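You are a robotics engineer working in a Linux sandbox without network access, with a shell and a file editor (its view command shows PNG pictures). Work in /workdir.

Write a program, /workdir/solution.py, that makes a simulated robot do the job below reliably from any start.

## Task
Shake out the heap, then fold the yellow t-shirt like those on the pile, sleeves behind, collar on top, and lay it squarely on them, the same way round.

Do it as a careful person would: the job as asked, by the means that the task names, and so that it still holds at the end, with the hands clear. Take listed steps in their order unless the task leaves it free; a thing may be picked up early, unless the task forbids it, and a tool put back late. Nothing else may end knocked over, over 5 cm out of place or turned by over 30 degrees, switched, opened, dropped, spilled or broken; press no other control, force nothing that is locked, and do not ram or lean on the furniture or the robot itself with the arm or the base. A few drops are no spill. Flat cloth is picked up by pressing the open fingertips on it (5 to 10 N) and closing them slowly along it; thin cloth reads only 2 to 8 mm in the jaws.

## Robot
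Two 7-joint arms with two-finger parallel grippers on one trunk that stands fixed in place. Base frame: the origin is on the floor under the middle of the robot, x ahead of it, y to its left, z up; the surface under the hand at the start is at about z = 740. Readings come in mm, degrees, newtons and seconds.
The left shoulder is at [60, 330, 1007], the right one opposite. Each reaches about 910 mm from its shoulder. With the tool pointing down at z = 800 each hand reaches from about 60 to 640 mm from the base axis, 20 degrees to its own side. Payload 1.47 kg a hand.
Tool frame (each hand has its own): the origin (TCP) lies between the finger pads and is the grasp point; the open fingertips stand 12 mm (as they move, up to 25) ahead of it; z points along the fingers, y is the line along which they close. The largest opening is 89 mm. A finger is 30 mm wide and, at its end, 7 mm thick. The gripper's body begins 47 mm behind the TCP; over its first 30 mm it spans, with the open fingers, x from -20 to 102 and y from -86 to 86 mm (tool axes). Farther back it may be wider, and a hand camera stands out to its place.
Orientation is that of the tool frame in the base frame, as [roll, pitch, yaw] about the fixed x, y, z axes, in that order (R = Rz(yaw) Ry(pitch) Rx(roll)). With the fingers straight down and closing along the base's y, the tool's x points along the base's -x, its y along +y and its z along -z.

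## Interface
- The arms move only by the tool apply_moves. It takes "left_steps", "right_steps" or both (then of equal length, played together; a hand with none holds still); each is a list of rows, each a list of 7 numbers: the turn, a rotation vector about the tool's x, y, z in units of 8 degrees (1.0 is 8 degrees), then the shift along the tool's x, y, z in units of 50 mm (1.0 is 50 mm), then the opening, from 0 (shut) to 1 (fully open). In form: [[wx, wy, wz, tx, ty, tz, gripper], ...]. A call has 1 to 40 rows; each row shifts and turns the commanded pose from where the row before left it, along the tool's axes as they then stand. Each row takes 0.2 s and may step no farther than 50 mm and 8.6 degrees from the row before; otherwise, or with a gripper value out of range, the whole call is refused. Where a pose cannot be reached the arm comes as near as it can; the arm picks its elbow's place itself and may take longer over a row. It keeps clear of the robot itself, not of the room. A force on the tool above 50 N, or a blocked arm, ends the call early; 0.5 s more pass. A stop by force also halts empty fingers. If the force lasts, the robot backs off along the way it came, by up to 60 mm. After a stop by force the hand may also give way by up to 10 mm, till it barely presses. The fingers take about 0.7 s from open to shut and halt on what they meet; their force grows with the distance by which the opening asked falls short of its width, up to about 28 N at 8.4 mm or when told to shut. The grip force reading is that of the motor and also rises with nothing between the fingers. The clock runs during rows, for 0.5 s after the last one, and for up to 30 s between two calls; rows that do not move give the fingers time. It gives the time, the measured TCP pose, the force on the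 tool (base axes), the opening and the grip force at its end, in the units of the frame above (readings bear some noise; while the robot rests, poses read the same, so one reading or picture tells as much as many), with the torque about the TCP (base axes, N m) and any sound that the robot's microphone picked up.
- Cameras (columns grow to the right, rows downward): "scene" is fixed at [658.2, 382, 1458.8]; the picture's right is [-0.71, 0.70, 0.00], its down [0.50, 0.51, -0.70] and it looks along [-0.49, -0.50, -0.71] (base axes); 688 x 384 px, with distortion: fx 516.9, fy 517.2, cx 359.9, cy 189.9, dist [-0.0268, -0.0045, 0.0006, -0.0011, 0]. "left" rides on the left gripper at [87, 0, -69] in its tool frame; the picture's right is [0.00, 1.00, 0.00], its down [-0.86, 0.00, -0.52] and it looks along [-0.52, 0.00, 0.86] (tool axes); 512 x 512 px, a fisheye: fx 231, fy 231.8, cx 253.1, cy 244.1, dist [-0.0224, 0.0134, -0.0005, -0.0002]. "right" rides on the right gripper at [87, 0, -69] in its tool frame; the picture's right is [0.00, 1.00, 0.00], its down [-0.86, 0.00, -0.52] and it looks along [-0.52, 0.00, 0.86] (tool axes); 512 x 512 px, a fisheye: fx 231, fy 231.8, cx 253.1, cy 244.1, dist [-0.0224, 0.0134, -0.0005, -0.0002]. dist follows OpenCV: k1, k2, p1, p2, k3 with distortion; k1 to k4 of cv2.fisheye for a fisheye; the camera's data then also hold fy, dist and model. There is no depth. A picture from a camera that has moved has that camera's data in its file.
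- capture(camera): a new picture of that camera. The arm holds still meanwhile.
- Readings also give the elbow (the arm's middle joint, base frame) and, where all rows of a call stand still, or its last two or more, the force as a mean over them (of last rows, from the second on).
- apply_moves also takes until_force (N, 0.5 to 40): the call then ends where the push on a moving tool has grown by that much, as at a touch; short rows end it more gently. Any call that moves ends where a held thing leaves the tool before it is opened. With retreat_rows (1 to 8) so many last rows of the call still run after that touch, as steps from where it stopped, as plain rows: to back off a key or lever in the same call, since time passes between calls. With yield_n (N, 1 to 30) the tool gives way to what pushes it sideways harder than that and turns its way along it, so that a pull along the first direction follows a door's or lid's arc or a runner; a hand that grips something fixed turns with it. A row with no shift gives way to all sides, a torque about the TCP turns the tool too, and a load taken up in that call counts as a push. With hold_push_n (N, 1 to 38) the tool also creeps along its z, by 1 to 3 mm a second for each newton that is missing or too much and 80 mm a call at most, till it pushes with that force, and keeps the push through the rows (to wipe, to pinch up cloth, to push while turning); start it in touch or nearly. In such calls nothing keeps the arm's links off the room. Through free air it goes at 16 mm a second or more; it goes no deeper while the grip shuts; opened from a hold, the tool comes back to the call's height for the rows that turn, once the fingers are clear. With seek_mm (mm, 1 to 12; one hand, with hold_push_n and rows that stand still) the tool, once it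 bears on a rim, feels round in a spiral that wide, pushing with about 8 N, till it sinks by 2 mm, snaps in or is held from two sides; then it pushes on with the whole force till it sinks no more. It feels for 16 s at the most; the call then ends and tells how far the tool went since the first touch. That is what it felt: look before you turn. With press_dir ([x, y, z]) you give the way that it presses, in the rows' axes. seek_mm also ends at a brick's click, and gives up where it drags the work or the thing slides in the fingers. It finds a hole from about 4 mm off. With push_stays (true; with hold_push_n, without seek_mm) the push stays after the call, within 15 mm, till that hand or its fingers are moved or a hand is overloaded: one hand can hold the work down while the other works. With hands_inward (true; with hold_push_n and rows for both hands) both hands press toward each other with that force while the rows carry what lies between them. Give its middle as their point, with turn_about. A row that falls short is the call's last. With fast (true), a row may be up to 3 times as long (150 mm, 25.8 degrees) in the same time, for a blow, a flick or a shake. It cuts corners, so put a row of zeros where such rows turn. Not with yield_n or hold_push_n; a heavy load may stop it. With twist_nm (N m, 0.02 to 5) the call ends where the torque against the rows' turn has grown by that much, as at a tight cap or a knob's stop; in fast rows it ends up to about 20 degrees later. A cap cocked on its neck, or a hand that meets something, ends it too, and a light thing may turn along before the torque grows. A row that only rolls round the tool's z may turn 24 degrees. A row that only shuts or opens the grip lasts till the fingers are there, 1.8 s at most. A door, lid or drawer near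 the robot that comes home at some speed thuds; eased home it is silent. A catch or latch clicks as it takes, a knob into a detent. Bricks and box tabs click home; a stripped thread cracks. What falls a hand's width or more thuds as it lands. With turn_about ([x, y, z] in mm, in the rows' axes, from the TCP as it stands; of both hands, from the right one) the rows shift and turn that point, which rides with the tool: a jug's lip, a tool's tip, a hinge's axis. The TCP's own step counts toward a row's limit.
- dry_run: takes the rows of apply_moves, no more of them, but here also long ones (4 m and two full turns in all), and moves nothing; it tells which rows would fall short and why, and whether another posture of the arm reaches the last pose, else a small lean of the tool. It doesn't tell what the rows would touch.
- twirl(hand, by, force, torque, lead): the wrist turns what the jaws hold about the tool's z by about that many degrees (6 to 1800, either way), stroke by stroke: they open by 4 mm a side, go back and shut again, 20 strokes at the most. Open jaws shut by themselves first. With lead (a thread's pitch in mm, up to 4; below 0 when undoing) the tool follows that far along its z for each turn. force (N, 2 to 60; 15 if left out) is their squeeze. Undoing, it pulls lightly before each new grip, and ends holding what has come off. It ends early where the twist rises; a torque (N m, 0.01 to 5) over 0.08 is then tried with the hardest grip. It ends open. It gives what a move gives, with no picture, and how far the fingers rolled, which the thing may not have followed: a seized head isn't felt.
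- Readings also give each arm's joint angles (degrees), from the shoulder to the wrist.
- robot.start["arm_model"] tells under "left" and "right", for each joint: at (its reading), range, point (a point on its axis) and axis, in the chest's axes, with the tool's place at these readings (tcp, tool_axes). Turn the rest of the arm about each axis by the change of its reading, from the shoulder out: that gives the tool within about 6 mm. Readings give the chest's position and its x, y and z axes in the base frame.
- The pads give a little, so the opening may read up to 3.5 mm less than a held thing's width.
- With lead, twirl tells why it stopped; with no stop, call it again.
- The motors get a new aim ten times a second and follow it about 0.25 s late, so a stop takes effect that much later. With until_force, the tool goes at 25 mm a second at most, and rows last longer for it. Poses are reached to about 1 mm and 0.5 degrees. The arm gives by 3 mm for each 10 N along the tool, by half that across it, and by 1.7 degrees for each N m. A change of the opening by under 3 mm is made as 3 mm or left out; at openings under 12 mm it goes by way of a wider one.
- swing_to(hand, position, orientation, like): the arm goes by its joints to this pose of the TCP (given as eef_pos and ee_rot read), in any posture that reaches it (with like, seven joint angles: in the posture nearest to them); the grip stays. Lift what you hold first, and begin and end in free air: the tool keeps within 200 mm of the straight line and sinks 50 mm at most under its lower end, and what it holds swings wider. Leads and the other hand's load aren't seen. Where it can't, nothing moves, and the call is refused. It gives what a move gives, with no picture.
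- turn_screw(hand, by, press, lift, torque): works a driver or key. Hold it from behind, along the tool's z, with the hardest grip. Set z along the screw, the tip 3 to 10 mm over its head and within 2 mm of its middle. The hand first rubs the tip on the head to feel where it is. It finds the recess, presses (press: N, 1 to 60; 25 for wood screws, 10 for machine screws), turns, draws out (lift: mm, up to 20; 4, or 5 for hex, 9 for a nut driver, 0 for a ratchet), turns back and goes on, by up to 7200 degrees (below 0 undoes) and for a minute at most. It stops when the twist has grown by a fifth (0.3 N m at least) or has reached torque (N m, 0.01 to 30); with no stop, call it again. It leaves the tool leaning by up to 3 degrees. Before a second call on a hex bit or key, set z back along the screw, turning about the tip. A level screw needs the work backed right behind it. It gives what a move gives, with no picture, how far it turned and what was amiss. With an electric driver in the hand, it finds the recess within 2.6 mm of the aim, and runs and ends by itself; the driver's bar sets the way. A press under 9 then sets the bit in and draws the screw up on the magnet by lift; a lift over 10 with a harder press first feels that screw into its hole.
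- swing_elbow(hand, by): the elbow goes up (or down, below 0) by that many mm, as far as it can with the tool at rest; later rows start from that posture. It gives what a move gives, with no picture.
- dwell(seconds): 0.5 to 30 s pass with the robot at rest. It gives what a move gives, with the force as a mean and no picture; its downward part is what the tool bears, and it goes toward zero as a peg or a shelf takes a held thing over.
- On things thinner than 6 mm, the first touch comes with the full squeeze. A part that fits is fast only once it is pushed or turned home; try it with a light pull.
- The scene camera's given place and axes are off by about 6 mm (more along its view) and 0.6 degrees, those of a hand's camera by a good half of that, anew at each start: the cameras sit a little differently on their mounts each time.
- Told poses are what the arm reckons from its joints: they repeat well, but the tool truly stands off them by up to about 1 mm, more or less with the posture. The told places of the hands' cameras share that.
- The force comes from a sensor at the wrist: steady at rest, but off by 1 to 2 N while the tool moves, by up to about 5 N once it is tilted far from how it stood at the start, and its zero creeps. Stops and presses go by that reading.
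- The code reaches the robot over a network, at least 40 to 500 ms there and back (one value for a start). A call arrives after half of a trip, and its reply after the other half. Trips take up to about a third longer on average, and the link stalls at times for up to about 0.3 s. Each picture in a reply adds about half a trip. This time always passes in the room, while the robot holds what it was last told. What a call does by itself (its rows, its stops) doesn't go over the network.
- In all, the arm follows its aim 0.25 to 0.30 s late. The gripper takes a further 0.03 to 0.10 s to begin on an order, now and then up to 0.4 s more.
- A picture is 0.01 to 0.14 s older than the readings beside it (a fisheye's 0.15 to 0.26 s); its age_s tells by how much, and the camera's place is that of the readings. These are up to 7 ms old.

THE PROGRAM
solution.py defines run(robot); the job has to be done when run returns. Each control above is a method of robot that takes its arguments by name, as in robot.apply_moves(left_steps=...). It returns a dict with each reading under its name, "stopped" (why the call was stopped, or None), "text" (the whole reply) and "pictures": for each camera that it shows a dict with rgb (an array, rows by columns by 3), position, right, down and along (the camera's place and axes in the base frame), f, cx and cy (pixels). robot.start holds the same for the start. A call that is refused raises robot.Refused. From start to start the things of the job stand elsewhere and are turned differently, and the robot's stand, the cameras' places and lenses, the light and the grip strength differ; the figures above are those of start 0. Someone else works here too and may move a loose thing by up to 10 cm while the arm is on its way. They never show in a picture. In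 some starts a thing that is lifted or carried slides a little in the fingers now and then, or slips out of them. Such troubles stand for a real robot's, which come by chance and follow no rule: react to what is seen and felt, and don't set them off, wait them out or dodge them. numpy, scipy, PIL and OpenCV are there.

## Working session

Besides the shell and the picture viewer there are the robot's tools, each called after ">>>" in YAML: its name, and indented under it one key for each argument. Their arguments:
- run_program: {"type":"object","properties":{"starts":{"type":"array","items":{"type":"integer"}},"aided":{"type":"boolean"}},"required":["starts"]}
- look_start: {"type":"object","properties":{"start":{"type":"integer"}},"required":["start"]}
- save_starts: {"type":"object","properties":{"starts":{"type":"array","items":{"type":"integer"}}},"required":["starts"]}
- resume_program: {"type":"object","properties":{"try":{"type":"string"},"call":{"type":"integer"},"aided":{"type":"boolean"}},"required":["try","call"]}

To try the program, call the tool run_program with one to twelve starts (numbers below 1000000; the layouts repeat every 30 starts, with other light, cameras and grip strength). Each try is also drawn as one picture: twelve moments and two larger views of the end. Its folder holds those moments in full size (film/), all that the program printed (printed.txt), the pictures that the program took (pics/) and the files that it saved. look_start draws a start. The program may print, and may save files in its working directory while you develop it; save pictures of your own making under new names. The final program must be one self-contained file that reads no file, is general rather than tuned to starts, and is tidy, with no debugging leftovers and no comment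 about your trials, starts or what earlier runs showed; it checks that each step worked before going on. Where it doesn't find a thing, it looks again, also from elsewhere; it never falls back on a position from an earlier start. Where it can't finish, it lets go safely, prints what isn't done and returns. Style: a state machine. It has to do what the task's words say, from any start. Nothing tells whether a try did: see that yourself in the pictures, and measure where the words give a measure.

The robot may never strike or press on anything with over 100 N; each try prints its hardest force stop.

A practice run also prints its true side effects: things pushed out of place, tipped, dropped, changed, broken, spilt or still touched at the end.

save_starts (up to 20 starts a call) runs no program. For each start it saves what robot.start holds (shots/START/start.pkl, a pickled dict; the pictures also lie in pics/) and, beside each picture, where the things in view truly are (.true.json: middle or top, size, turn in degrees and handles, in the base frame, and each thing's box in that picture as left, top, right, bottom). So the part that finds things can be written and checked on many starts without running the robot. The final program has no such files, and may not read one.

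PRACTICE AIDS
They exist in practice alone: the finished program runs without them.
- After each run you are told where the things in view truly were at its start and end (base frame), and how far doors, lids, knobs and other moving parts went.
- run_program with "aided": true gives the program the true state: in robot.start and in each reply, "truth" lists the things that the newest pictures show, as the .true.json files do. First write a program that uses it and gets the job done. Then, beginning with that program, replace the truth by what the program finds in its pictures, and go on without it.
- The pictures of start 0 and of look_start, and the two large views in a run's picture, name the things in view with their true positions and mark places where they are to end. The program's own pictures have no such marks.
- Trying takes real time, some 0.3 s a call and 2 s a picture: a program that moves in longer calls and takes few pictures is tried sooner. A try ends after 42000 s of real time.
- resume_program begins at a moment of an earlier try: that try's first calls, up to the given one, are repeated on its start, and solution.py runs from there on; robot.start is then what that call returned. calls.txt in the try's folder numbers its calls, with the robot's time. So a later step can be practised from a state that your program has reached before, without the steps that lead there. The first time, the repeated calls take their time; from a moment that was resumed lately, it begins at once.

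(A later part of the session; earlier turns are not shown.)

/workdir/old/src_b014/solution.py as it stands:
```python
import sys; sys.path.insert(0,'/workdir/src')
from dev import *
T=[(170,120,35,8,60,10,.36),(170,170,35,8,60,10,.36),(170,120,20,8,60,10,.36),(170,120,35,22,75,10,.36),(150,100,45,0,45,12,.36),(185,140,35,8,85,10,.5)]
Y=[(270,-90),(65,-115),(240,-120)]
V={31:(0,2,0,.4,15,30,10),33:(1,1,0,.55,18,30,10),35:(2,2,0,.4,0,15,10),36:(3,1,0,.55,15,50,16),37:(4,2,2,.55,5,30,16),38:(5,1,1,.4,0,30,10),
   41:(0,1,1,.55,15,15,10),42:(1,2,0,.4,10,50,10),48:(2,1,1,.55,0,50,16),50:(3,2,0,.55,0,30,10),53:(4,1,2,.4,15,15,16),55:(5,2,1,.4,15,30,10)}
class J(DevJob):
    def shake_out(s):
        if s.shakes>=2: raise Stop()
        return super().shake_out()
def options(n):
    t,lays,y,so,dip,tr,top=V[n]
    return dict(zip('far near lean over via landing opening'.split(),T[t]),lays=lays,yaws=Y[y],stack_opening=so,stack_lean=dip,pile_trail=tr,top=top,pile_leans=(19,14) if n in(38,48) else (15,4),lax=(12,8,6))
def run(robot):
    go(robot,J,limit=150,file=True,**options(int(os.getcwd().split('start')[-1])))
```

View /workdir/tmp/v.png

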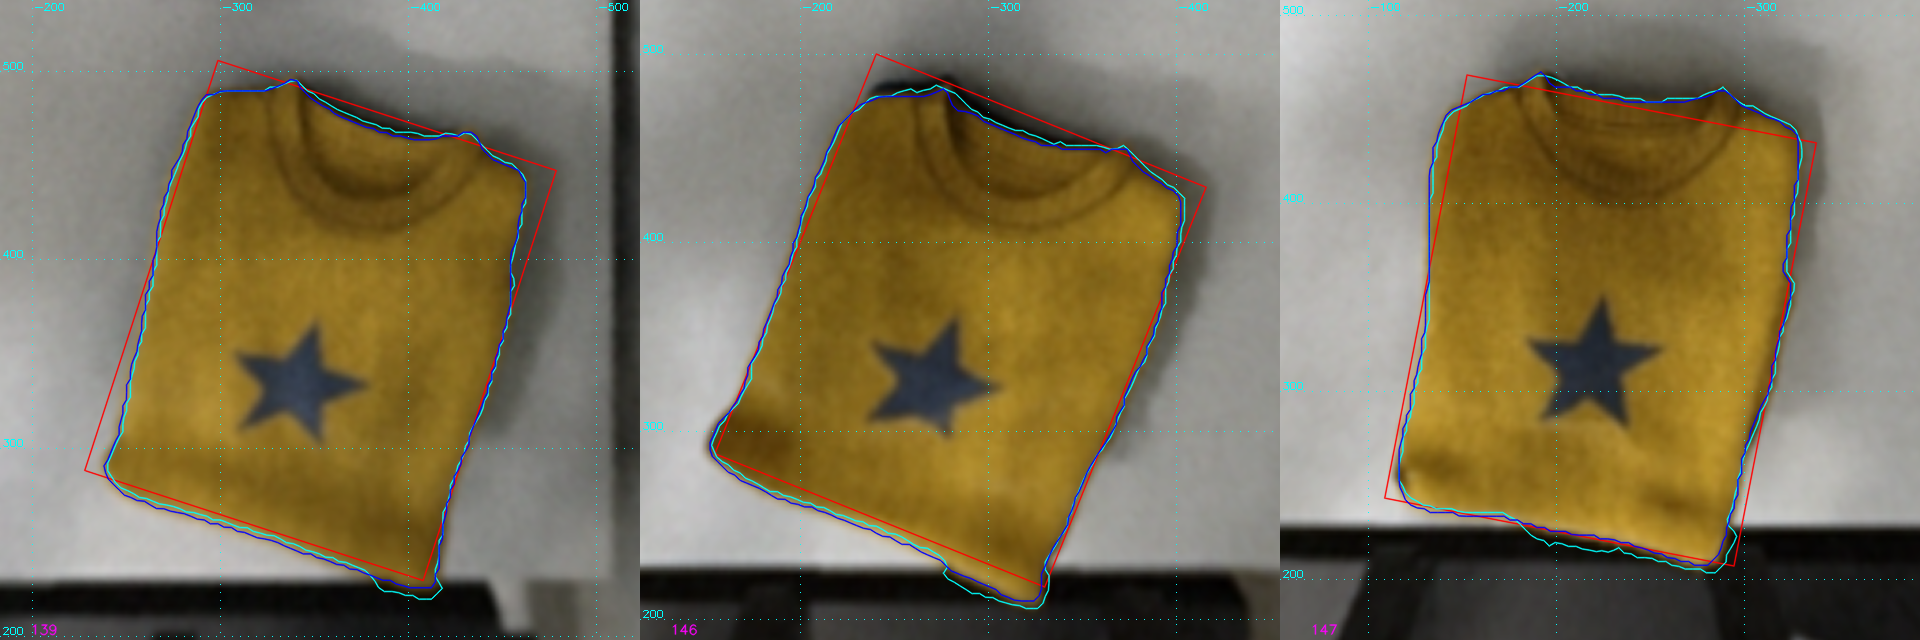

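View /workdir/runs/023_start147/film.png

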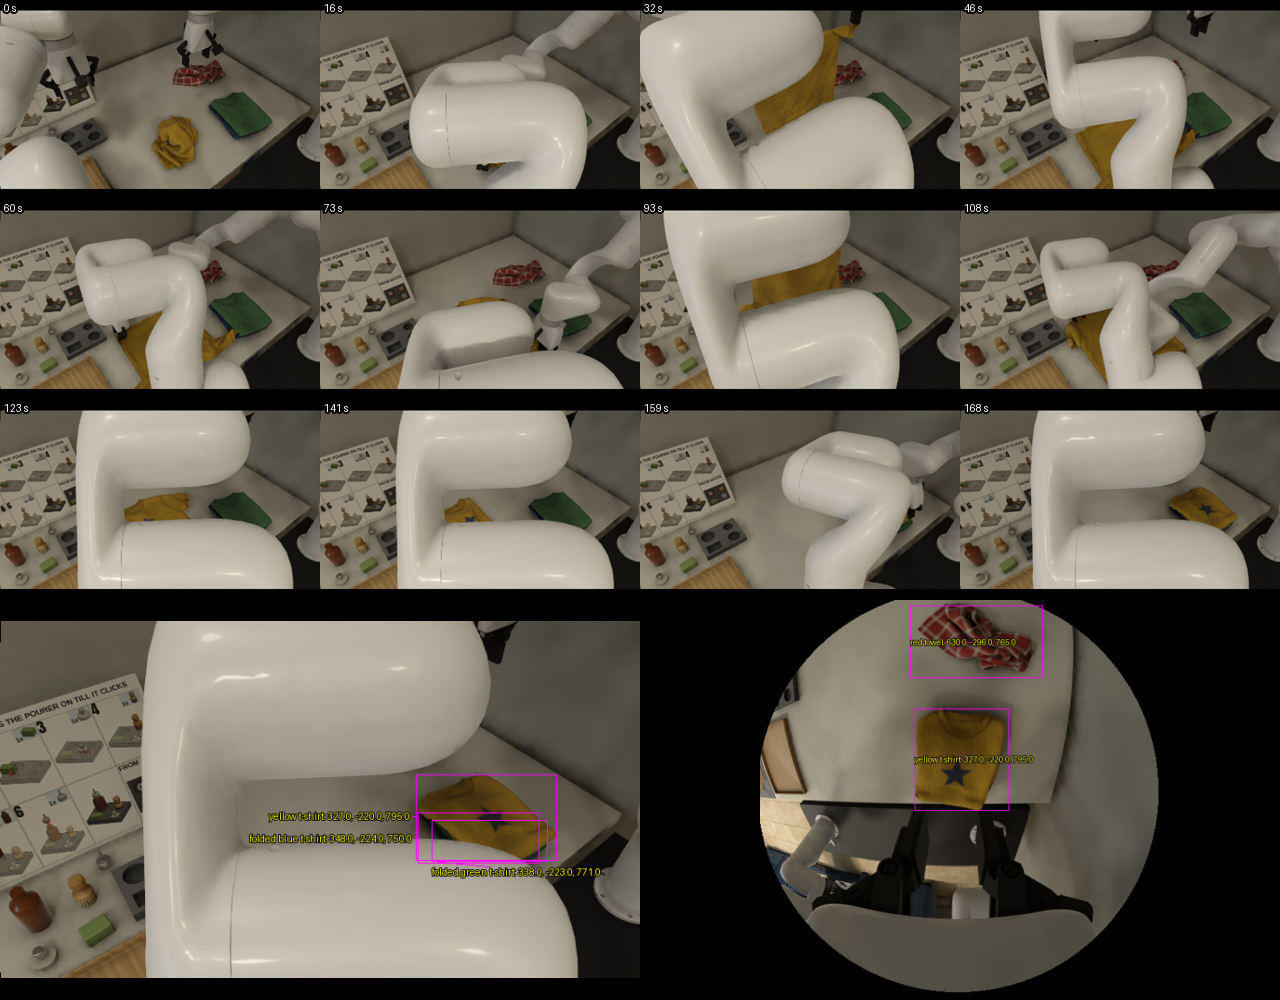

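```bash
cd /workdir && for n in 143 144 147; do echo -n "$n: "; awk '{printf "%s%.1f ", substr($4,1,1), $2-t; t=$2} $4=="capture"{printf "| "}' runs/023_start$n/calls.txt; echo; done; cmp solution.py runs/023_start147/solution.py && cmp solution.py runs/022_start124/solution.py && echo same; grep -n -i "truth\|open(\|start [0-9]\|trial\|debug" solution.py
```

```text
143: s4.0 s4.3 a1.1 c0.4 | a1.4 c0.3 | a3.4 a3.1 a2.5 a4.0 a2.9 a4.5 a6.0 a1.5 a2.0 c0.3 | a3.5 c0.4 | a2.8 c0.3 | a2.6 s1.5 c0.4 | a4.1 a2.6 a3.7 a7.4 a2.7 a3.0 s1.5 c0.3 | a3.1 a2.5 a3.2 a7.4 a2.7 a2.3 c0.4 | a3.4 a2.6 a4.5 a1.7 a3.1 s2.3 c0.4 | a2.8 a2.5 a5.4 a1.9 a2.8 s2.7 c0.3 | a2.2 c0.4 | a2.6 c0.4 | a3.3 a3.5 a4.4 a3.9 a2.6 a2.8 s1.8 a1.1 c0.4 | 
144: s3.9 s4.1 a1.5 c0.1 | a1.1 c0.1 | a3.2 a2.3 a2.3 a3.6 a2.6 a4.4 a5.6 a1.4 a2.6 c0.1 | a3.3 c0.1 | a3.3 c0.2 | a2.2 s2.2 c0.1 | a3.7 a2.3 a3.5 a7.2 a2.5 a2.1 s1.1 c0.2 | a2.7 a2.3 a1.3 a2.3 a2.8 a7.2 a1.7 a2.2 c0.2 | a3.9 a2.2 a4.4 a2.4 a2.9 s2.1 c0.1 | a3.3 a2.3 a4.3 a1.5 a2.5 s2.6 s1.9 c0.1 | a1.1 c0.1 | a2.5 c0.1 | a3.1 a3.3 a5.5 a3.8 a3.2 a2.5 s1.5 a1.7 c0.1 | 
147: s4.2 s4.6 a1.6 c0.3 | a1.4 c0.2 | a3.3 a2.5 a2.5 a3.7 a2.8 a4.5 a5.9 a1.5 a2.7 c0.3 | a4.2 c0.3 | a3.6 c0.3 | a2.6 s2.4 c0.2 | a4.2 a2.4 a3.9 a7.3 a2.5 a2.9 s1.4 c0.3 | a3.2 a2.4 a1.5 a2.5 a2.9 a7.4 a2.0 a2.2 c0.3 | a3.2 a3.0 a4.6 a2.0 a3.1 s2.1 c0.2 | a2.9 a2.5 a4.5 a1.8 a1.9 s1.8 s1.2 c0.3 | a1.3 c0.3 | a1.8 c0.3 | a2.5 a3.5 a4.9 a4.1 a3.1 a2.7 s2.0 a1.0 c0.3 | 
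same
```

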